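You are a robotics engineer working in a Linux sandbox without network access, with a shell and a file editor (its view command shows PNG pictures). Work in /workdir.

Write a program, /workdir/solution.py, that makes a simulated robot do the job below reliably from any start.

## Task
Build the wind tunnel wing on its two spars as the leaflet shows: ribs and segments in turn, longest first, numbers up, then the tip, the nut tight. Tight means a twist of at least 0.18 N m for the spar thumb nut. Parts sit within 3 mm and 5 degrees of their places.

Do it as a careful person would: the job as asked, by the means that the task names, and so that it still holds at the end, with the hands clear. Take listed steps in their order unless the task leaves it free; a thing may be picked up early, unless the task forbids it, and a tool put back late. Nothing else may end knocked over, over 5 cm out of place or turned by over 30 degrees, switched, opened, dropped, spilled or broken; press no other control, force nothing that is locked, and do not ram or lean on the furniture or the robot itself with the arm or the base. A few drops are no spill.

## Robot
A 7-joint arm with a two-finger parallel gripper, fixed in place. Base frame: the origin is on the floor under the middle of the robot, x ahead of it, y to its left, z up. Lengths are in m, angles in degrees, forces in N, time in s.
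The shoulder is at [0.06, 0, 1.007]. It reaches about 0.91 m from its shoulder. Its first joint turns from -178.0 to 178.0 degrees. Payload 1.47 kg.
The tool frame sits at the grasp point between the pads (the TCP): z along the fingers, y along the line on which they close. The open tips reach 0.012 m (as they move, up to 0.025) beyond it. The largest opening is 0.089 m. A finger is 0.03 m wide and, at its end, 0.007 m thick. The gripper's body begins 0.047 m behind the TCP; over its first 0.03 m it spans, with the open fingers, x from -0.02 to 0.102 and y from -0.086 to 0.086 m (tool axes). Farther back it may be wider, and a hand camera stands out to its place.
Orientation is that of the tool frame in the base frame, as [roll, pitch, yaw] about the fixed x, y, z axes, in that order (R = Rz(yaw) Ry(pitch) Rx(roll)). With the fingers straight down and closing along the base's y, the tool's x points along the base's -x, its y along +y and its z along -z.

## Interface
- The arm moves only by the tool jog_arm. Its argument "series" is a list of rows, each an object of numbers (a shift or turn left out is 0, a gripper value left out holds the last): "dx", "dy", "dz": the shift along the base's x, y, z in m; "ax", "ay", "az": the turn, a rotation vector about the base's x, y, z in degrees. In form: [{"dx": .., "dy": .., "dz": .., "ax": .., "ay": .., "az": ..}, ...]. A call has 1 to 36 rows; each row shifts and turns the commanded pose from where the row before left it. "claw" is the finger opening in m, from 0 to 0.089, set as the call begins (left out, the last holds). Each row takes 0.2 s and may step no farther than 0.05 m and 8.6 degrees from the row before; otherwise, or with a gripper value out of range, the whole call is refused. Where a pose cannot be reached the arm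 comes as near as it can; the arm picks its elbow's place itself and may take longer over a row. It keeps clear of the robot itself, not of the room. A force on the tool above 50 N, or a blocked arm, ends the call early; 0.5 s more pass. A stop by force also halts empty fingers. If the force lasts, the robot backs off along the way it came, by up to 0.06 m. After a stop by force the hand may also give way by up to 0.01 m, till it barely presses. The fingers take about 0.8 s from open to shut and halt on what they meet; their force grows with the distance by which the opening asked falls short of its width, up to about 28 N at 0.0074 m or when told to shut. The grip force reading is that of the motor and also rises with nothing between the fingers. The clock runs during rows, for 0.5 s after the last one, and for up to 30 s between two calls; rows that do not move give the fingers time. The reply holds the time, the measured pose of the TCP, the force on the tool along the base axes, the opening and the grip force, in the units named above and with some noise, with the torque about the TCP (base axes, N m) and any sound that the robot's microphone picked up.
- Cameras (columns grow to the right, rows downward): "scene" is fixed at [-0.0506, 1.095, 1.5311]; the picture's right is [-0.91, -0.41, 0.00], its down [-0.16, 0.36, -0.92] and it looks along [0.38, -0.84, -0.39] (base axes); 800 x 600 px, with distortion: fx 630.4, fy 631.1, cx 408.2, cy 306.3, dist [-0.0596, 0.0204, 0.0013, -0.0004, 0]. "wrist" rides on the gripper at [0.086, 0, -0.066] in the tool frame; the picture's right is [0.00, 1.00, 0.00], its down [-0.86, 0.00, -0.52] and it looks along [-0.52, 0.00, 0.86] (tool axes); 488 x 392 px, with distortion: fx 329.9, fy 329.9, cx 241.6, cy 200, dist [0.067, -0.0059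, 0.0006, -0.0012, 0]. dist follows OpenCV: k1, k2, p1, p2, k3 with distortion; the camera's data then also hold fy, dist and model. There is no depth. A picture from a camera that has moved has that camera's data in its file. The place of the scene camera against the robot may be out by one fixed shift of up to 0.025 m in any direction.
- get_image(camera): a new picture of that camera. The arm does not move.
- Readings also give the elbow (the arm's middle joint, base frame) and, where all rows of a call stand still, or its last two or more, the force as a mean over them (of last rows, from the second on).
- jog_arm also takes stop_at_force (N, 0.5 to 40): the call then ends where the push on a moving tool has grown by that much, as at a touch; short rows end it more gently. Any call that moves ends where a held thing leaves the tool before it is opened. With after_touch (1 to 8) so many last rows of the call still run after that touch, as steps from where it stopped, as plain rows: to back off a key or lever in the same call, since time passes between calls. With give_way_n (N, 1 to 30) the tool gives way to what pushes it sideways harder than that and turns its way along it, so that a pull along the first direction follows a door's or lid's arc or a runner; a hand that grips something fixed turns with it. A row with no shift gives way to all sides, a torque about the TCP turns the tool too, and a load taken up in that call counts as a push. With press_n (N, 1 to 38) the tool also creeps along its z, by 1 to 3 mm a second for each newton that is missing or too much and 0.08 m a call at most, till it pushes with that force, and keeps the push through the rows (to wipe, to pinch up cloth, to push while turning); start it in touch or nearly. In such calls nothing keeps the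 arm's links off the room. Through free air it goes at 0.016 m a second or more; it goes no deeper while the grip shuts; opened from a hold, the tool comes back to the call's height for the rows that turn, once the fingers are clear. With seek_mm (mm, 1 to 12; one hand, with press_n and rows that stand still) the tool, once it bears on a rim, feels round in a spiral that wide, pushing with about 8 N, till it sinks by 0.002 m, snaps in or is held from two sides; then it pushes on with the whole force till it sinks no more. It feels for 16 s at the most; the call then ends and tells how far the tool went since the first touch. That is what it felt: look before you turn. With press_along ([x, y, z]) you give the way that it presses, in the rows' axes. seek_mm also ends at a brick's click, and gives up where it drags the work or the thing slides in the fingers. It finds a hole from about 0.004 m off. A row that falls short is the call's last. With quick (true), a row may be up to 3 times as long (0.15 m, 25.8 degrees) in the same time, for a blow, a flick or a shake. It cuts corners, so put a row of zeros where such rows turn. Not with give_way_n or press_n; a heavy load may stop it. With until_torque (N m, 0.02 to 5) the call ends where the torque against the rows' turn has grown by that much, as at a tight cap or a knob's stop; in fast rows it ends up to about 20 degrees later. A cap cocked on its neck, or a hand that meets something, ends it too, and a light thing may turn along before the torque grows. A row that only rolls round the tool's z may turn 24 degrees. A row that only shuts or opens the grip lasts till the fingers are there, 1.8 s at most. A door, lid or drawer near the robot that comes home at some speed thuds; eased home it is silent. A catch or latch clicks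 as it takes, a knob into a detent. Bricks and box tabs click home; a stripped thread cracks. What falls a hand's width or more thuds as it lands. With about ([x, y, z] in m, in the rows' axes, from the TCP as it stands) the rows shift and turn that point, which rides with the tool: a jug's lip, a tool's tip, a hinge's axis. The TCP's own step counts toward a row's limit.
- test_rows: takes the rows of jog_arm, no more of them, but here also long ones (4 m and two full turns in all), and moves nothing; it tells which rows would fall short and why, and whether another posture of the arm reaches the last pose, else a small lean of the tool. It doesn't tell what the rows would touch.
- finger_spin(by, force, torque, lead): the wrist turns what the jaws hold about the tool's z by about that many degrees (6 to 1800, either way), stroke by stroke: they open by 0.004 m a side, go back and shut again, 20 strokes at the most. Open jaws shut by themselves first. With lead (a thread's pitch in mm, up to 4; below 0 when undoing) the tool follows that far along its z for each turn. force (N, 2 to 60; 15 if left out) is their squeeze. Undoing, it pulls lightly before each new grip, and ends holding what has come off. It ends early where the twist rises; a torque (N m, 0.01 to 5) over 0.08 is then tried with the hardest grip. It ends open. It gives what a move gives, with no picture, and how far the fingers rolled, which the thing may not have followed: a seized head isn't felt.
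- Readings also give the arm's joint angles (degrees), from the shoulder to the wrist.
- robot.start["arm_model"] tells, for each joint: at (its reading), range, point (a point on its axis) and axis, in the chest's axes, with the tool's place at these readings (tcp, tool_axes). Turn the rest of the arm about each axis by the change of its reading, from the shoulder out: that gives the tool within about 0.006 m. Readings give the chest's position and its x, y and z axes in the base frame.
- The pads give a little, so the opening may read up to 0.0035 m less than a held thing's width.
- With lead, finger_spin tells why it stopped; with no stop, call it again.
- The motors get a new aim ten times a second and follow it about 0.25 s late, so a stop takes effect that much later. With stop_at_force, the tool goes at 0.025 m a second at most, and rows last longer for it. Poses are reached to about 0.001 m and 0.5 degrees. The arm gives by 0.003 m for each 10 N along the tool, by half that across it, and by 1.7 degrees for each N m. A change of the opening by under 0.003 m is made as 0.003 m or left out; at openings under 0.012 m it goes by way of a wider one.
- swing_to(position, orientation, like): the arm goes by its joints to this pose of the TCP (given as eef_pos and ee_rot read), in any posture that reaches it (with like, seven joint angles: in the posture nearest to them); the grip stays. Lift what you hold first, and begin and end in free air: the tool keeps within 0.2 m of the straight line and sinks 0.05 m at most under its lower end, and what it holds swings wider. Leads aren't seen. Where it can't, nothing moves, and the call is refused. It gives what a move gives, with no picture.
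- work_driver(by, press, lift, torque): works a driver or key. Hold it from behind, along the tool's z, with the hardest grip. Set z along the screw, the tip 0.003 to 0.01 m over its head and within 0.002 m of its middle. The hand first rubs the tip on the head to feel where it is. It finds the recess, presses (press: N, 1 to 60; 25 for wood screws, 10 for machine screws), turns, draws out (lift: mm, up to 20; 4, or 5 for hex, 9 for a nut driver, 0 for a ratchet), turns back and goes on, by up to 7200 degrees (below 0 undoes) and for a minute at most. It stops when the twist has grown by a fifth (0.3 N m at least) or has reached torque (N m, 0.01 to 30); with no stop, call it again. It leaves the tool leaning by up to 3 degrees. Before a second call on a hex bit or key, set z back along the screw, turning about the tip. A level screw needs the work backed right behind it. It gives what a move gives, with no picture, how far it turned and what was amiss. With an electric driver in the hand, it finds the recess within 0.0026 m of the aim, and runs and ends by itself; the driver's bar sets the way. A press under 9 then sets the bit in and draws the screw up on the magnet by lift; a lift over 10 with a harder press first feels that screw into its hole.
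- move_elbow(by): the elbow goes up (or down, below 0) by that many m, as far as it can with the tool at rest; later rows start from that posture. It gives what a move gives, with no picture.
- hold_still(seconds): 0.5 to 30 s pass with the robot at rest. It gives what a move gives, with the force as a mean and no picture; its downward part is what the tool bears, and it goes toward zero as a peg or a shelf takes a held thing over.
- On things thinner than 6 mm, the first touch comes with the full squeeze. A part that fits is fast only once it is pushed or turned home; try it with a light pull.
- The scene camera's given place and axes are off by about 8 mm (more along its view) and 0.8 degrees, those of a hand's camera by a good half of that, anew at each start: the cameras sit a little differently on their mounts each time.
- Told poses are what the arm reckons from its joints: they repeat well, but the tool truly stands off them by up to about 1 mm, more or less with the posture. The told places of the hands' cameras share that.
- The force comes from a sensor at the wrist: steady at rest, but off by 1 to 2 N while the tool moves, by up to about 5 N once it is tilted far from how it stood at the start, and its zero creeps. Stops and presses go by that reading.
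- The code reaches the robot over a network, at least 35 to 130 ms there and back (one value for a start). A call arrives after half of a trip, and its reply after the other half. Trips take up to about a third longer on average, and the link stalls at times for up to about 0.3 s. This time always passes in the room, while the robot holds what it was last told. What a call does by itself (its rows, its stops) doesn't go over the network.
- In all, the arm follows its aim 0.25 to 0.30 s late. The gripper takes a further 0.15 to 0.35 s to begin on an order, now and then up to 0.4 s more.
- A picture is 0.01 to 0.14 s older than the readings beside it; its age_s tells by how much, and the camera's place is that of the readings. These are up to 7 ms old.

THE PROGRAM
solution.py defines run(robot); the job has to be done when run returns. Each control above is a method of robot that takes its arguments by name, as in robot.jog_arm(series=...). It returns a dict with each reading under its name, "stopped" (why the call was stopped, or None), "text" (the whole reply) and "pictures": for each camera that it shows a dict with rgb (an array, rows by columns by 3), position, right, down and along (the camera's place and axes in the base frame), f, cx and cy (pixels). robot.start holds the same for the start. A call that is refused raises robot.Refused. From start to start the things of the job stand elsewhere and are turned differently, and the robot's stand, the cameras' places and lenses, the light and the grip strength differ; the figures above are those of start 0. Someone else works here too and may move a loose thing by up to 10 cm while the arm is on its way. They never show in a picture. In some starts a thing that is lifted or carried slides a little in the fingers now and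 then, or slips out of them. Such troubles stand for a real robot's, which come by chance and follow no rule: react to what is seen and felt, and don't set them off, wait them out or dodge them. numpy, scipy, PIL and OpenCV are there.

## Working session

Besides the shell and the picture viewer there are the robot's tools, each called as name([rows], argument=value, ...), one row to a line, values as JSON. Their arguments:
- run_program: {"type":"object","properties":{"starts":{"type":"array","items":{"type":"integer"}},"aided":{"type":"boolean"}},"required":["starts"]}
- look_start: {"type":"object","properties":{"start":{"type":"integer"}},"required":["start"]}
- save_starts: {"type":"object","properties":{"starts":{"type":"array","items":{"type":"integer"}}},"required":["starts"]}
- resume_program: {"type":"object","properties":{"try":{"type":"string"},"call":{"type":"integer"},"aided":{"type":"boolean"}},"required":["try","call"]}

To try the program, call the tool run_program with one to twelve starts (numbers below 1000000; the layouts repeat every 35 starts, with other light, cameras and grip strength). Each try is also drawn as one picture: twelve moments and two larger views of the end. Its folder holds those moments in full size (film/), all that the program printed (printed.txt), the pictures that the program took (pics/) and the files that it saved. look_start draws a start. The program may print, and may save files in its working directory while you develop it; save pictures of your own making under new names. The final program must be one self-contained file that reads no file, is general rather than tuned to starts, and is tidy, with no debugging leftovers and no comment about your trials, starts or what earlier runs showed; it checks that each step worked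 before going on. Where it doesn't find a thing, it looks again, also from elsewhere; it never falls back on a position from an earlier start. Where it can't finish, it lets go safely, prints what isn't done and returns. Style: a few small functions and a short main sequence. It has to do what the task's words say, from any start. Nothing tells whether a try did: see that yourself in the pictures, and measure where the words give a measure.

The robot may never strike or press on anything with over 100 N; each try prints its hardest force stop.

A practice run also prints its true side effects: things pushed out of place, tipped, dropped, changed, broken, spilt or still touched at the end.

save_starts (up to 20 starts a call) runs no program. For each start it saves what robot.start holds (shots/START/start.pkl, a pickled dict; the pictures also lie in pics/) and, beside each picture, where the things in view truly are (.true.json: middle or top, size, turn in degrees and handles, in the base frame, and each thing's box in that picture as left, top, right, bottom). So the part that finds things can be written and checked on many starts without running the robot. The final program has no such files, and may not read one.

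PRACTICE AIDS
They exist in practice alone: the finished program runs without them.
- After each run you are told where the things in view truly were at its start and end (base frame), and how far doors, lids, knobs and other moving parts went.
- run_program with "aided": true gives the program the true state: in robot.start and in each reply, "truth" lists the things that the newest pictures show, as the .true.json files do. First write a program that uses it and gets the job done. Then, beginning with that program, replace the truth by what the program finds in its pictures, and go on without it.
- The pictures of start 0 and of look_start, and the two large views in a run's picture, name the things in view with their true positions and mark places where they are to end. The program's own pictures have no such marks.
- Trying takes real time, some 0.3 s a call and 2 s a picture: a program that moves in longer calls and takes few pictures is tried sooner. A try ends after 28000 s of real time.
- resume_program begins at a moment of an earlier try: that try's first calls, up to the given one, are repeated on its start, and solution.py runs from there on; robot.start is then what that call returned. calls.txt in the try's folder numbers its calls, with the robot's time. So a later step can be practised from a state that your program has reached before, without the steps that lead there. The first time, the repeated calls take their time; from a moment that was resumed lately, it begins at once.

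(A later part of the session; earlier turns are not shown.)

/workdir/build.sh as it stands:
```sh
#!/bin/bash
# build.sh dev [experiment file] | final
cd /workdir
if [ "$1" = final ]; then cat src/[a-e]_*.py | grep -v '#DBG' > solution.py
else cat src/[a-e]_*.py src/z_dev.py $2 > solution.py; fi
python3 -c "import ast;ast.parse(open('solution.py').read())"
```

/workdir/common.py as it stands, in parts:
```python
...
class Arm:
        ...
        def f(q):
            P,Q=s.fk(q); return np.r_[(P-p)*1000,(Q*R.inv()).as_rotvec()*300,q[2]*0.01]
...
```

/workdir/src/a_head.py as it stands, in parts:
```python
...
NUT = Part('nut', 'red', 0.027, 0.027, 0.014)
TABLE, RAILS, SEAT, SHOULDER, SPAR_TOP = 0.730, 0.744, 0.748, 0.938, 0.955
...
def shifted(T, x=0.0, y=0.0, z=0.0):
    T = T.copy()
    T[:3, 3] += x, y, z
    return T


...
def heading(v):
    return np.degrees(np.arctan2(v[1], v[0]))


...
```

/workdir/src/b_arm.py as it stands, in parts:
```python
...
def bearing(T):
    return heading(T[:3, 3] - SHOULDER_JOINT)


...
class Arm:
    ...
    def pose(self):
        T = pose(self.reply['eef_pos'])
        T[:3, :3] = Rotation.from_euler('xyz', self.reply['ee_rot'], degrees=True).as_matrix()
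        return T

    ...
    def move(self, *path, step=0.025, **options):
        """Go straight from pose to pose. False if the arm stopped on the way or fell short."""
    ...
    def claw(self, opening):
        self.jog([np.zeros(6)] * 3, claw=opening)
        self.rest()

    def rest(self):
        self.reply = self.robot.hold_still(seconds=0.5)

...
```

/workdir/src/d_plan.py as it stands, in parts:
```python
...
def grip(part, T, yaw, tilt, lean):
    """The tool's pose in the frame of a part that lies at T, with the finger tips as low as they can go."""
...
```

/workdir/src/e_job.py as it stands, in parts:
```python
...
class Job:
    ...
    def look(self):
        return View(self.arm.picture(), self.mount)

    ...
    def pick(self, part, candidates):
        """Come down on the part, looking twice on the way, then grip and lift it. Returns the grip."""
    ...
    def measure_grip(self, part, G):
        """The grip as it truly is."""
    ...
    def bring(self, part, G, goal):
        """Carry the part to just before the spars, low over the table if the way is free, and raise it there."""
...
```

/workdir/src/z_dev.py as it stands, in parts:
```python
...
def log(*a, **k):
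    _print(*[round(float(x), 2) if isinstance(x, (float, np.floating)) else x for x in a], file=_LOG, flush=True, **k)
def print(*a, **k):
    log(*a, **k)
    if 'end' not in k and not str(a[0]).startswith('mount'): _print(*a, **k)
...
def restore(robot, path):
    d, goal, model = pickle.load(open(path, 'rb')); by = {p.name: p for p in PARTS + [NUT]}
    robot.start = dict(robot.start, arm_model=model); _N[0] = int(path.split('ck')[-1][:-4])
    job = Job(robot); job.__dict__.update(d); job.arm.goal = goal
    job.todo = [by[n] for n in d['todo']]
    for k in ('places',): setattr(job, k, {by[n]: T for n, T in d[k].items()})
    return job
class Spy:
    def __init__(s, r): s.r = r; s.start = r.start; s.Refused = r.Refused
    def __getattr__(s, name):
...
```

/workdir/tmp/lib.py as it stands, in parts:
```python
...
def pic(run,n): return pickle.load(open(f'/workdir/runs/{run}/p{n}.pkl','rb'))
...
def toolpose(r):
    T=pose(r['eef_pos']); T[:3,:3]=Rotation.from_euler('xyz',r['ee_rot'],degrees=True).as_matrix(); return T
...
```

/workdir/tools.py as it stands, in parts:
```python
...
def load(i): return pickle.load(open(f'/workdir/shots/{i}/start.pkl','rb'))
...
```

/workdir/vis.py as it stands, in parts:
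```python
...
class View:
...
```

View /workdir/tmp/m.png

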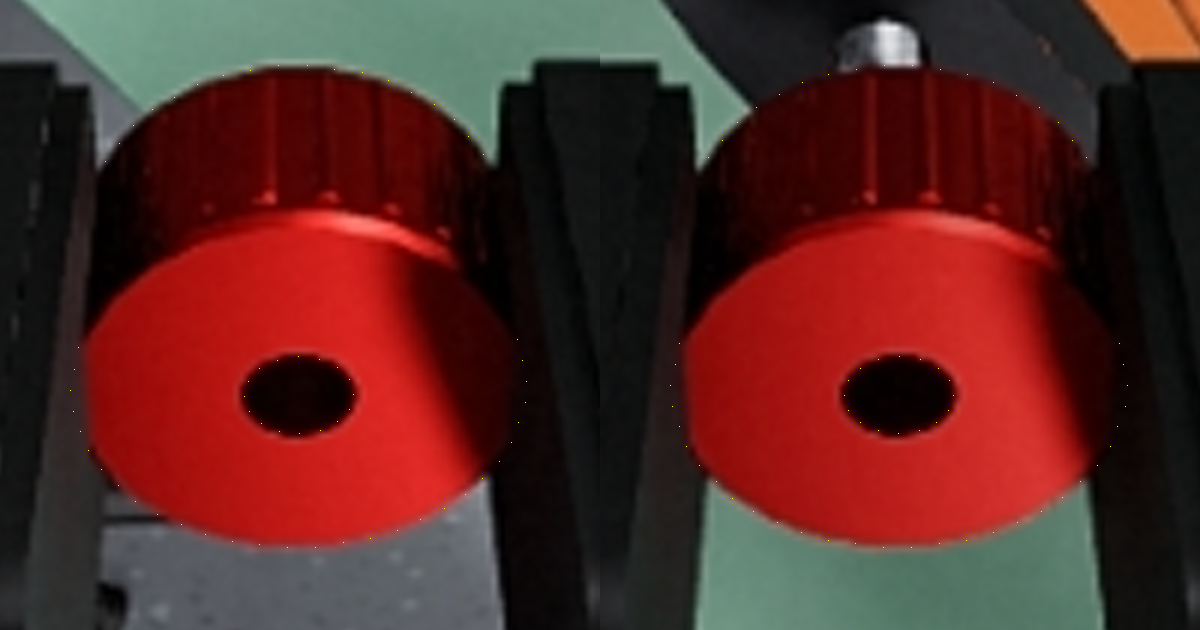

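```bash
cd /workdir && head -3 runs/019_start2/log.txt | cut -c1-200; ls runs/019_start2 | head -20; sed -n '528,536p' runs/019_start2/calls.txt; python3 - <<'E'
import sys; sys.path.insert(0,'tmp')
from lib import *
R='016_start2'
N=sorted(int(f.split('/p')[-1][:-4]) for f in glob.glob(f'runs/{R}/p[0-9]*.pkl'))
X=[]
for n in N:
    P,r=pic(R,n); C=inv(toolpose(r))@View(P).camera; X.append(np.r_[C[:3,3]*1000,Rotation.from_matrix(C[:3,:3]).as_euler('xyz',degrees=True)])
X=np.array(X); print(X.mean(0),X.std(0),len(X)); print(P.keys())
s=load(2); print(inv(toolpose(s))@View(s['pictures']['wrist']).camera)
E
grep -n "get_image" common.py vis.py | head -3
```

```text
  543 jog_ 12 t 895.2 [0.6517, -0.0854, 0.9792] F [-0.7, 0.3, 0.6] T [-0.06, -0.05, 0.0] op 0.0 16.8 q [-28, 27, 27, 82, -14, 74, -52] stopped in row 9: the force on the tool changed by as much as was
  544 jog_ 28 t 896.8 [0.6518, -0.0854, 0.9792] F [-0.8, 0.3, 0.7] T [-0.08, -0.04, 0.01] op 0.0 16.4 q [-28, 27, 27, 82, -14, 74, -52] stopped in row 5: the force on the tool changed by as much as wa
  545 hold 0 t 897.9 [0.6519, -0.0854, 0.9792] F [-0.5, 0.2, 0.3] T [-0.06, -0.03, 0.01] op 0.0 16.1 q [-28, 27, 27, 82, -14, 74, -52]  
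calls.txt
film
film.png
log.txt
p551.pkl
p581.pkl
p611.pkl
p641.pkl
p671.pkl
p701.pkl
p729.pkl
pics
printed.txt
solution.py
528 873.0 s hold_still
529 873.1 s get_image
530 875.3 s jog_arm
531 877.1 s jog_arm
532 878.2 s hold_still
533 879.6 s jog_arm
534 885.8 s jog_arm
535 886.8 s hold_still
536 886.9 s get_image
[ 86.4547  -0.0601 -66.9492 -31.1334  -0.0055  90.0381] [0.2831 0.3165 0.172  0.0384 0.0392 0.0294] 91
dict_keys(['position', 'right', 'down', 'along', 'f', 'cx', 'cy', 'fy', 'dist', 'model', 'age_s', 'rgb'])
[[-0.0011 -0.8559 -0.517   0.087 ]
 [ 1.     -0.0009 -0.0005 -0.0001]
 [-0.0001 -0.517   0.8559 -0.0671]
 [ 0.      0.      0.      1.    ]]
common.py:56:        r=s.r.get_image(camera=cam)
```

```bash
cd /workdir && cat > tmp/exp.py <<'E'


def nut_grips(part, T):
    return [pose(yaw=bearing(T) + d - heading(T[:, 0])) @ grip(NUT, T, 180, -t, 0) for t in (12, 18) for d in (0, 30, -30, 60, -60, 90, -90)]

def experiment(robot):
    job = restore(robot, '/workdir/runs/016_start2/ck521.pkl'); arm = job.arm
    log(list(robot.get_image(camera='wrist').keys()))
    def at(G, z, angle=0):
        return pose((*job.spars[:2, 3], z), bearing(job.spars) + angle - heading(G[:, 0])) @ G
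    for _ in range(3):
        try:
            G = job.pick(NUT, nut_grips)
            job.measure_grip(NUT, G)
            job.bring(NUT, G, at(G, SHOULDER, 60) @ inv(G))
            G = job.measure_grip(NUT, G)
            break
        except Failed as e: log('failed', e)
    else: return
    arm.move(at(G, SPAR_TOP + 0.022, 60))
    arm.move(at(G, SPAR_TOP + 0.003, 60), step=0.006)
    arm.move(at(G, SPAR_TOP - 0.008, 60), step=0.001, stop_at_force=3)
    arm.move(at(G, SPAR_TOP - 0.016, 60), step=0.0005, stop_at_force=3); arm.rest()
    z = (arm.pose @ inv(G))[2, 3]
    log('nut z', (arm.pose @ inv(G))[:3, 3], arm.reply['contact_force'])
    for k in range(24):
        ok = arm.move(*[at(G, z - 0.001 * (60 - a) / 360, a) for a in range(55, -61, -5)], until_torque=0.25)
        arm.rest()
        log('stroke', k, ok, (arm.pose @ inv(G))[2, 3].round(4), heading(arm.pose[:, 0]) - bearing(job.spars), arm.reply['contact_force'], arm.reply['wrist_torque'], arm.reply['opening'] * 1000)
        if not ok and arm.reply['wrist_torque'][2] > 0.2: break
        z -= 0.001 / 3
        arm.claw(0.036)
        if k % 6 == 0: job.look()
        arm.move(at(G, z, 0), at(G, z, 60))
        arm.claw(0)
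    arm.claw(0.036); job.look()
    arm.move(shifted(arm.goal, z=0.04))
E
./build.sh dev tmp/exp.py
```

```text
(no output)
```

resume_program(try="016_start2", call=521)

```text
start 2: the program ran to its end; ended at 860 s after 1 calls; force stops 0; side effects: none; picture: runs/020_start2/film.png
truly, at the start (base frame, m): first wing rib middle [0.491, 0.188, 0.746], turned 0.0 degrees; first wing segment middle [0.39, -0.137, 0.74], turned 86.0 degrees; second wing rib middle [0.49, 0.306, 0.746], turned 0.0 degrees; second wing segment middle [0.572, -0.458, 0.741], turned -179.0 degrees; third wing rib middle [0.492, 0.011, 0.746], turned 0.0 degrees; third wing segment middle [0.481, -0.363, 0.74], turned 21.0 degrees; fourth wing rib middle [0.491, 0.129, 0.746], turned 0.0 degrees; fourth wing segment middle [0.479, -0.523, 0.74], turned 1.0 degrees; fifth wing rib middle [0.492, -0.048, 0.746], turned 0.0 degrees; fifth wing segment middle [0.613, -0.258, 0.74], turned -6.0 degrees; sixth wing rib middle [0.491, 0.07, 0.746], turned 0.0 degrees; sixth wing segment middle [0.528, -0.18, 0.74], turned 5.0 degrees; seventh wing rib middle [0.49, 0.247, 0.746], turned 0.0 degrees; seventh wing segment middle [0.44, -0.287, 0.74], turned 10.0 degrees; wing tip middle [0.607, -0.353, 0.736], turned -117.0 degrees; spar thumb nut middle [0.437, -0.45, 0.737], turned 65.0 degrees
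truly, at the end (base frame, m): first wing rib middle [0.651, -0.12, 0.75], turned -89.0 degrees; first wing segment middle [0.651, -0.12, 0.763], turned -90.0 degrees; second wing rib middle [0.65, -0.119, 0.776], turned -92.0 degrees; second wing segment middle [0.651, -0.118, 0.789], turned -91.0 degrees; third wing rib middle [0.651, -0.116, 0.802], turned -90.0 degrees; third wing segment middle [0.65, -0.116, 0.815], turned -91.0 degrees; fourth wing rib middle [0.652, -0.115, 0.828], turned -88.0 degrees; fourth wing segment middle [0.651, -0.115, 0.841], turned -90.0 degrees; fifth wing rib middle [0.651, -0.112, 0.854], turned -90.0 degrees; fifth wing segment middle [0.652, -0.112, 0.867], turned -89.0 degrees; sixth wing rib middle [0.651, -0.11, 0.879], turned -89.0 degrees; sixth wing segment middle [0.651, -0.11, 0.892], turned -90.0 degrees; seventh wing rib middle [0.651, -0.108, 0.905], turned -90.0 degrees; seventh wing segment middle [0.651, -0.108, 0.918], turned -90.0 degrees; wing tip middle [0.651, -0.107, 0.935], turned -90.0 degrees; spar thumb nut middle [0.437, -0.45, 0.737], turned 65.0 degrees
Traceback (most recent call last):
  File "solution.py", line 776, in run
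    (globals().get('experiment') or _run)(Spy(robot))
    ~~~~~~~~~~~~~~~~~~~~~~~~~~~~~~~~~~~~~^^^^^^^^^^^^
  File "solution.py", line 786, in experiment
    log(list(robot.get_image(camera='wrist').keys()))
             ~~~~~~~~~~~~~~~^^^^^^^^^^^^^^^^
  File "solution.py", line 766, in call
    log(f'  {_N[0]} picture'); pickle.dump((r['pictures'][k['camera']], s.last), open(f'p{_N[0]}.pkl', 'wb'))
                               ~~~~~~~~~~~^^^^^^^^^^^^^^^^^^^^^^^^^^^^^^^^^^^^^^^^^^^^^^^^^^^^^^^^^^^^^^^^^^^
AttributeError: Can't get local object 'Spy.__getattr__.<locals>.call'
```

```bash
cd /workdir && grep -v '^  ' runs/020_start2/log.txt | cut -c1-300; grep 'stopped\|heard' runs/020_start2/log.txt | cut -c1-260
```

```text
Traceback (most recent call last):
AttributeError: Can't get local object 'Spy.__getattr__.<locals>.call'
```

```bash
cd /workdir && sed -i "s/def __init__(s, r): s.r = r; s.start = r.start; s.Refused = r.Refused/def __init__(s, r): s.r = r; s.start = r.start; s.Refused = r.Refused; s.last = None/; s/pickle.dump((r\['pictures'\]\[k\['camera'\]\], s.last)/pickle.dump((r['pictures'][k['camera']], {a: r[a] for a in ('eef_pos', 'ee_rot', 'opening')} if 'eef_pos' in r else s.last)/" src/z_dev.py && ./build.sh dev tmp/exp.py
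```

```text
(no output)
```

resume_program(try="016_start2", call=521)

```text
start 2: the program ran to its end; ended at 1355 s after 251 calls; force stops 0; side effects: none; picture: runs/021_start2/film.png
truly, at the start (base frame, m): first wing rib middle [0.491, 0.188, 0.746], turned 0.0 degrees; first wing segment middle [0.39, -0.137, 0.74], turned 86.0 degrees; second wing rib middle [0.49, 0.306, 0.746], turned 0.0 degrees; second wing segment middle [0.572, -0.458, 0.741], turned -179.0 degrees; third wing rib middle [0.492, 0.011, 0.746], turned 0.0 degrees; third wing segment middle [0.481, -0.363, 0.74], turned 21.0 degrees; fourth wing rib middle [0.491, 0.129, 0.746], turned 0.0 degrees; fourth wing segment middle [0.479, -0.523, 0.74], turned 1.0 degrees; fifth wing rib middle [0.492, -0.048, 0.746], turned 0.0 degrees; fifth wing segment middle [0.613, -0.258, 0.74], turned -6.0 degrees; sixth wing rib middle [0.491, 0.07, 0.746], turned 0.0 degrees; sixth wing segment middle [0.528, -0.18, 0.74], turned 5.0 degrees; seventh wing rib middle [0.49, 0.247, 0.746], turned 0.0 degrees; seventh wing segment middle [0.44, -0.287, 0.74], turned 10.0 degrees; wing tip middle [0.607, -0.353, 0.736], turned -117.0 degrees; spar thumb nut middle [0.437, -0.45, 0.737], turned 65.0 degrees
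truly, at the end (base frame, m): first wing rib middle [0.651, -0.12, 0.75], turned -89.0 degrees; first wing segment middle [0.651, -0.12, 0.763], turned -90.0 degrees; second wing rib middle [0.65, -0.119, 0.776], turned -92.0 degrees; second wing segment middle [0.651, -0.118, 0.789], turned -91.0 degrees; third wing rib middle [0.651, -0.116, 0.802], turned -90.0 degrees; third wing segment middle [0.65, -0.116, 0.815], turned -91.0 degrees; fourth wing rib middle [0.652, -0.115, 0.828], turned -88.0 degrees; fourth wing segment middle [0.651, -0.115, 0.841], turned -90.0 degrees; fifth wing rib middle [0.651, -0.112, 0.854], turned -90.0 degrees; fifth wing segment middle [0.652, -0.112, 0.867], turned -89.0 degrees; sixth wing rib middle [0.651, -0.11, 0.88], turned -89.0 degrees; sixth wing segment middle [0.651, -0.11, 0.893], turned -90.0 degrees; seventh wing rib middle [0.651, -0.108, 0.906], turned -90.0 degrees; seventh wing segment middle [0.651, -0.108, 0.919], turned -90.0 degrees; wing tip middle [0.651, -0.106, 0.935], turned -90.0 degrees; spar thumb nut middle [0.651, -0.085, 0.948], turned -115.0 degrees
```

```bash
cd /workdir && grep -v '^  ' runs/021_start2/log.txt | cut -c1-300; grep 'stopped\|heard' runs/021_start2/log.txt | cut -c1-260
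```

```text
['stopped', 'text', 'taken', 'pictures']
GRIP nut [-13.   6. 128.] -0.0
seen nut [ 0.4362 -0.4514  0.73  ] 4.76 0.77 []
seen nut [ 0.4361 -0.4513  0.73  ] 6.77 0.83 []
miss [0.0899 0.1067 0.608 ]
held nut [-0.45 -0.26 -1.39] [-1.73 -2.66 -1.12] 0.65
failed it did not get to the spars
nut 0.84 []; GRIP nut [-17.   2. 165.] -0.0
seen nut [ 0.4998 -0.0988  0.73  ] 1.57 0.7 []
seen nut [ 0.4995 -0.0989  0.73  ] -2.3 0.83 []
miss [ 0.059  -0.2709 -0.092 ]
held nut [-0.3  -0.09  0.09] [-0.55 -1.52  0.7 ] 0.77
held nut [-0.64  0.23 -0.02] [ 0.2  -0.9  -0.96] 0.75
nut z [ 0.6509 -0.0861  0.9477] [0.1, 0.2, 0.3]
stroke 0 True 0.95 -60.05 [0.7, 0.8, -0.3] [-0.08, -0.03, -0.02] 27.0
stroke 1 True 0.95 -60.05 [0.0, 0.4, -0.2] [-0.05, 0.0, -0.01] 24.7
stroke 2 True 0.95 -59.95 [-2.7, 3.0, -0.1] [0.03, -0.1, 0.02] 27.0
stroke 3 True 0.95 -60.05 [-0.1, 0.4, 0.0] [-0.06, 0.04, -0.01] 27.0
stroke 4 True 0.95 -60.25 [-5.1, 2.2, 0.0] [-0.03, -0.05, -0.03] 24.7
stroke 5 True 0.95 -60.05 [-4.9, 2.1, 0.5] [-0.05, 0.17, 0.02] 26.2
stroke 6 True 0.95 -60.05 [-3.8, 0.8, 0.3] [-0.03, 0.01, -0.01] 26.2
stroke 7 True 0.95 -60.05 [-5.6, 1.8, 1.6] [0.0, 0.0, 0.01] 24.7
stroke 8 True 0.95 -60.25 [-5.0, 1.4, 1.3] [0.0, -0.01, 0.02] 24.7
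stroke 9 True 0.95 -60.05 [-7.0, 1.7, 1.8] [-0.02, 0.13, 0.02] 25.1
stroke 10 True 0.95 -60.05 [-5.8, 1.8, 0.4] [-0.01, 0.01, 0.02] 25.1
stroke 11 True 0.95 -60.05 [-7.0, 1.7, 2.3] [0.0, 0.07, 0.03] 25.1
stroke 12 True 0.95 -60.15 [-6.9, 0.4, 0.1] [-0.04, -0.01, 0.04] 24.7
stroke 13 True 0.95 -59.55 [-7.9, 1.8, 0.8] [0.0, 0.04, 0.03] 27.0
stroke 14 True 0.95 -59.65 [-10.1, 1.7, 3.1] [0.0, 0.19, 0.03] 24.7
stroke 15 True 0.95 -59.35 [-13.3, 4.0, 2.1] [0.05, 0.19, 0.01] 25.1
stroke 16 True 0.95 -59.45 [-13.0, 4.1, 2.2] [0.01, 0.23, 0.0] 24.7
stroke 17 True 0.95 -59.35 [-13.7, 4.2, 2.1] [0.03, 0.17, 0.05] 25.1
stroke 18 True 0.95 -59.35 [-13.5, 3.6, 2.3] [0.09, 0.2, 0.05] 25.1
stroke 19 True 0.95 -59.35 [-14.6, 3.2, 2.4] [0.01, 0.29, 0.04] 25.1
stroke 20 True 0.95 -59.45 [-16.3, 3.6, 3.3] [0.04, 0.22, 0.06] 25.1
stroke 21 True 0.95 -59.35 [-15.7, 3.0, 2.7] [0.04, 0.25, 0.06] 25.1
stroke 22 True 0.95 -59.65 [-10.6, -2.4, 0.0] [-0.04, 0.09, 0.1] 27.0
stroke 23 False 0.95 46.55 [0.5, 0.7, 0.1] [-0.1, -0.16, 0.2] 25.1
['stopped', 'text', 'taken', 'pictures']
  537 jog_ 27 t 885.6 [0.4972, -0.0895, 0.846] F [-0.1, 0.2, 0.2] T [-0.03, 0.01, 0.0] op 0.0 15.9 q [-48, 4, 32, 136, 15, 36, -79] stopped in row 21: the held thing left the tool; the commanded pose is now the measured one {'stopped in row 21': 'the held thin
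  589 jog_ 12 t 957.7 [0.6481, -0.0893, 0.9767] F [-1.1, 0.2, 0.8] T [-0.03, 0.05, -0.02] op 27.0 19.8 q [-16, 20, 4, 92, 10, 63, -67] stopped in row 12: the force on the tool changed by as much as was asked; the commanded pose now lies on the row's line, as f
  590 jog_ 18 t 959.3 [0.6483, -0.0891, 0.9767] F [-0.1, 0.3, 0.7] T [-0.04, -0.06, -0.01] op 27.0 20.0 q [-16, 20, 4, 92, 9, 64, -67] stopped in row 5: the force on the tool changed by as much as was asked; the commanded pose now lies on the row's line, as fa
  761 jog_ 24 t 1340.6 [0.6518, -0.0853, 0.9747] F [-0.7, 0.1, 0.2] T [0.06, -0.07, 0.2] op 25.1 19.5 q [-15, 20, 4, 92, 8, 62, -53] stopped in row 5: the torque grew by the amount asked; the commanded pose is now the measured one {'stopped in row 5': 'the tor
```

```bash
cd /workdir && awk '/^nut z/,0' runs/021_start2/log.txt | grep -v 'picture\|^stroke' | cut -c1-150 | sed -n '1,20p;100,107p;150,172p'; grep -h 'commanded pose' runs/021_start2/log.txt | sed 's/.*stopped in row/row/' | cut -c1-330 | sed -n 2p
```

```text
nut z [ 0.6509 -0.0861  0.9477] [0.1, 0.2, 0.3]
  592 jog_ 24 t 965.9 [0.6494, -0.0812, 0.9764] F [0.4, 1.1, -0.4] T [-0.09, -0.04, 0.0] op 27.0 20.1 q [6, 21, -13, 91, -6, 64, 65]  
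  593 hold 0 t 966.9 [0.6494, -0.0812, 0.9764] F [0.7, 0.8, -0.3] T [-0.08, -0.03, -0.02] op 27.0 20.3 q [6, 21, -13, 91, -6, 64, 65]  
  594 jog_ 3 t 968.6 [0.6494, -0.0816, 0.9764] F [-0.3, 0.3, -0.1] T [-0.07, -0.03, 0.0] op 36.1 0.0 q [6, 21, -13, 91, -6, 64, 65]  
  595 hold 0 t 969.6 [0.6494, -0.0815, 0.9764] F [-0.3, 0.3, -0.1] T [-0.08, -0.03, 0.01] op 36.1 0.0 q [6, 21, -13, 91, -6, 64, 65]  
  596 hold 0 t 970.7 [0.6494, -0.0815, 0.9764] F [-0.2, 0.3, -0.2] T [-0.08, -0.02, 0.0] op 36.1 0.1 q [6, 21, -13, 91, -6, 64, 65]  
  598 jog_ 16 t 974.6 [0.6487, -0.0883, 0.9763] F [0.0, 0.1, 0.0] T [-0.01, 0.02, 0.0] op 36.1 0.0 q [-16, 20, 4, 92, 9, 64, -67]  
  599 jog_ 3 t 976.2 [0.6487, -0.0886, 0.9764] F [0.1, 0.7, 0.2] T [-0.03, 0.1, -0.01] op 26.2 20.1 q [-16, 20, 4, 91, 10, 64, -67]  
  600 hold 0 t 977.3 [0.6487, -0.0886, 0.9764] F [-0.1, 0.8, 0.2] T [-0.03, 0.05, -0.02] op 26.2 20.0 q [-16, 20, 4, 92, 10, 64, -67]  
  601 jog_ 24 t 982.7 [0.6499, -0.0823, 0.9761] F [0.0, 0.7, -0.1] T [-0.07, 0.01, 0.0] op 24.7 19.6 q [6, 21, -13, 91, -6, 64, 65]  
  602 hold 0 t 983.8 [0.6499, -0.0823, 0.9761] F [0.0, 0.4, -0.2] T [-0.05, 0.0, -0.01] op 24.7 20.2 q [6, 21, -13, 91, -6, 64, 65]  
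  603 jog_ 3 t 985.4 [0.6499, -0.0823, 0.9761] F [-0.2, 0.4, 0.0] T [-0.07, -0.02, 0.0] op 36.5 0.0 q [6, 21, -13, 91, -6, 64, 65]  
  604 hold 0 t 986.5 [0.6499, -0.0823, 0.9761] F [-0.2, 0.3, 0.0] T [-0.06, -0.03, 0.0] op 36.5 0.1 q [6, 21, -13, 91, -6, 64, 65]  
  605 jog_ 16 t 990.3 [0.6491, -0.0892, 0.9766] F [-0.3, 0.2, 0.1] T [-0.04, -0.04, -0.02] op 36.5 0.0 q [-16, 20, 4, 92, 9, 63, -68]  
  606 jog_ 3 t 991.9 [0.6483, -0.0889, 0.9762] F [-2.5, 1.3, 0.3] T [0.02, 0.05, 0.01] op 27.0 20.0 q [-16, 20, 4, 92, 9, 64, -68]  
  607 hold 0 t 993.0 [0.6483, -0.0889, 0.9762] F [-2.5, 1.4, 0.2] T [0.01, 0.03, 0.01] op 27.0 20.0 q [-16, 20, 4, 92, 9, 64, -68]  
  608 jog_ 24 t 998.4 [0.6498, -0.0821, 0.9761] F [-2.7, 3.0, 0.0] T [0.01, -0.07, 0.02] op 27.0 20.3 q [6, 21, -12, 91, -6, 64, 65]  
  609 hold 0 t 999.5 [0.6498, -0.0821, 0.9761] F [-2.7, 3.0, -0.1] T [0.03, -0.1, 0.02] op 27.0 20.3 q [6, 21, -12, 91, -6, 64, 65]  
  610 jog_ 3 t 1001.1 [0.6502, -0.0825, 0.9766] F [-0.5, 0.3, 0.0] T [-0.06, -0.06, 0.02] op 36.1 0.1 q [6, 21, -13, 90, -6, 64, 65]  
  611 hold 0 t 1002.2 [0.6502, -0.0825, 0.9765] F [-0.4, 0.4, 0.0] T [-0.07, -0.05, 0.01] op 36.1 0.2 q [6, 21, -13, 90, -6, 64, 65]  
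  693 jog_ 16 t 1186.6 [0.6531, -0.0912, 0.9763] F [-2.4, 2.7, -0.4] T [0.04, -0.07, -0.03] op 36.5 0.8 q [-17, 21, 6, 90, 9, 64, -68]  
  694 jog_ 3 t 1188.4 [0.6509, -0.0863, 0.9767] F [-9.9, 8.0, 2.9] T [0.16, 0.13, 0.02] op 24.7 20.0 q [-17, 21, 6, 90, 9, 65, -68]  
  695 hold 0 t 1189.5 [0.6509, -0.0863, 0.9767] F [-9.9, 8.0, 2.9] T [0.17, 0.15, 0.02] op 24.7 20.1 q [-17, 21, 6, 90, 9, 65, -68]  
  696 jog_ 24 t 1194.9 [0.6514, -0.0854, 0.9762] F [-10.2, 1.5, 3.2] T [0.04, 0.16, 0.03] op 24.7 19.5 q [6, 22, -13, 89, -6, 65, 64]  
  697 hold 0 t 1196.0 [0.6515, -0.0854, 0.9762] F [-10.1, 1.7, 3.1] T [0.0, 0.19, 0.03] op 24.7 19.6 q [6, 22, -13, 89, -6, 65, 64]  
  698 jog_ 3 t 1198.2 [0.6514, -0.0854, 0.9761] F [-0.4, 0.2, 0.1] T [-0.04, -0.06, 0.02] op 36.5 0.1 q [6, 22, -13, 89, -6, 65, 64]  
  699 hold 0 t 1199.3 [0.6514, -0.0854, 0.9762] F [-0.4, 0.3, 0.1] T [-0.05, -0.06, 0.02] op 36.5 0.1 q [6, 22, -13, 89, -6, 65, 64]  
  700 jog_ 16 t 1203.1 [0.6539, -0.092, 0.9762] F [-1.8, 2.9, 0.5] T [0.03, 0.02, -0.01] op 37.2 1.2 q [-17, 21, 6, 90, 9, 64, -67]  
  744 jog_ 16 t 1303.3 [0.6554, -0.0908, 0.9759] F [-3.6, 5.8, 0.4] T [0.1, 0.04, -0.02] op 38.0 2.9 q [-17, 22, 6, 89, 9, 64, -67]  
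  745 jog_ 3 t 1305.2 [0.6508, -0.0867, 0.9762] F [-19.0, 10.0, 5.5] T [0.27, 0.39, 0.0] op 24.7 19.7 q [-17, 22, 6, 89, 9, 66, -68]  
  746 hold 0 t 1306.2 [0.6508, -0.0867, 0.9762] F [-18.8, 10.1, 5.4] T [0.23, 0.43, 0.03] op 24.7 19.5 q [-17, 22, 6, 89, 9, 66, -68]  
  747 jog_ 24 t 1311.7 [0.6523, -0.0868, 0.9752] F [-16.1, 2.6, 2.8] T [0.12, 0.28, 0.06] op 25.1 19.8 q [6, 22, -13, 88, -6, 66, 64]  
  748 hold 0 t 1312.8 [0.6523, -0.0869, 0.9752] F [-15.7, 3.0, 2.7] T [0.04, 0.25, 0.06] op 25.1 19.7 q [6, 22, -13, 88, -5, 66, 64]  
  749 jog_ 3 t 1314.8 [0.6523, -0.087, 0.9752] F [-0.6, 0.0, 0.2] T [-0.01, -0.07, 0.02] op 36.5 0.2 q [6, 22, -13, 88, -5, 66, 63]  
  750 hold 0 t 1315.9 [0.6523, -0.087, 0.9752] F [-0.5, 0.1, 0.1] T [-0.03, -0.07, 0.02] op 36.5 0.1 q [6, 22, -13, 88, -5, 66, 63]  
  751 jog_ 16 t 1319.7 [0.6561, -0.0901, 0.976] F [-4.3, 6.3, 0.3] T [0.16, 0.02, -0.03] op 38.0 3.4 q [-17, 22, 6, 89, 9, 65, -67]  
  752 jog_ 3 t 1321.3 [0.6512, -0.0865, 0.9766] F [-19.2, 11.0, 4.9] T [0.3, 0.35, 0.03] op 24.7 19.7 q [-17, 22, 6, 89, 9, 66, -68]  
  753 hold 0 t 1322.4 [0.6512, -0.0865, 0.9766] F [-19.2, 11.0, 4.8] T [0.31, 0.36, 0.03] op 24.7 20.2 q [-17, 22, 6, 89, 9, 66, -68]  
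  754 jog_ 24 t 1328.2 [0.6538, -0.0908, 0.9757] F [-10.5, -1.9, 0.6] T [-0.06, 0.2, 0.2] op 27.0 19.6 q [6, 23, -13, 88, -6, 66, 64]  
  755 hold 0 t 1329.3 [0.6538, -0.0909, 0.9757] F [-10.6, -2.4, 0.0] T [-0.04, 0.09, 0.1] op 27.0 19.8 q [6, 22, -13, 88, -6, 66, 64]  
  756 jog_ 3 t 1331.3 [0.6537, -0.0909, 0.9756] F [-0.4, -0.1, 0.0] T [-0.01, -0.05, 0.03] op 36.1 0.1 q [6, 22, -13, 88, -6, 66, 64]  
  757 hold 0 t 1332.4 [0.6537, -0.0909, 0.9757] F [-0.5, -0.1, 0.0] T [0.0, -0.06, 0.02] op 36.1 0.1 q [6, 22, -13, 88, -6, 66, 64]  
  758 jog_ 16 t 1336.2 [0.6561, -0.0891, 0.9751] F [-4.5, 7.0, 0.7] T [0.17, 0.07, -0.06] op 38.0 3.8 q [-17, 22, 6, 89, 9, 65, -67]  
  759 jog_ 3 t 1338.0 [0.6515, -0.0858, 0.9755] F [-19.1, 12.0, 3.5] T [0.27, 0.41, -0.06] op 26.2 20.1 q [-17, 22, 6, 89, 9, 66, -67]  
  760 hold 0 t 1339.1 [0.6516, -0.0857, 0.9754] F [-18.4, 11.7, 4.1] T [0.32, 0.46, -0.07] op 26.2 20.0 q [-17, 22, 6, 89, 9, 66, -67]  
  761 jog_ 24 t 1340.6 [0.6518, -0.0853, 0.9747] F [-0.7, 0.1, 0.2] T [0.06, -0.07, 0.2] op 25.1 19.5 q [-15, 20, 4, 92, 8, 62, -53] stopped in row 5:
  762 hold 0 t 1341.6 [0.6518, -0.0853, 0.9747] F [0.5, 0.7, 0.1] T [-0.1, -0.16, 0.2] op 25.1 20.4 q [-14, 20, 4, 92, 8, 62, -53]  
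  763 jog_ 3 t 1343.3 [0.6518, -0.0861, 0.9748] F [-0.2, -0.3, 0.4] T [0.04, -0.01, 0.0] op 35.7 0.1 q [-14, 20, 4, 92, 8, 62, -53]  
  764 hold 0 t 1344.3 [0.6518, -0.0862, 0.9748] F [-0.3, -0.3, 0.4] T [0.03, -0.02, 0.0] op 35.7 0.1 q [-14, 20, 4, 92, 8, 62, -53]  
  765 jog_ 14 t 1347.8 [0.6493, -0.0906, 0.969] F [0.1, -0.7, 0.0] T [0.05, 0.0, 0.01] op 35.7 0.1 q [-17, 20, 6, 92, 9, 63, -67]  
  766 jog_ 3 t 1349.4 [0.6485, -0.089, 0.9691] F [-2.2, 1.3, 1.2] T [0.14, 0.07, -0.09] op 26.2 19.8 q [-17, 20, 6, 92, 9, 63, -67]  
row 12': "the force on the tool changed by as much as was asked; the commanded pose now lies on the row's line, as far along as the tool got"}
```

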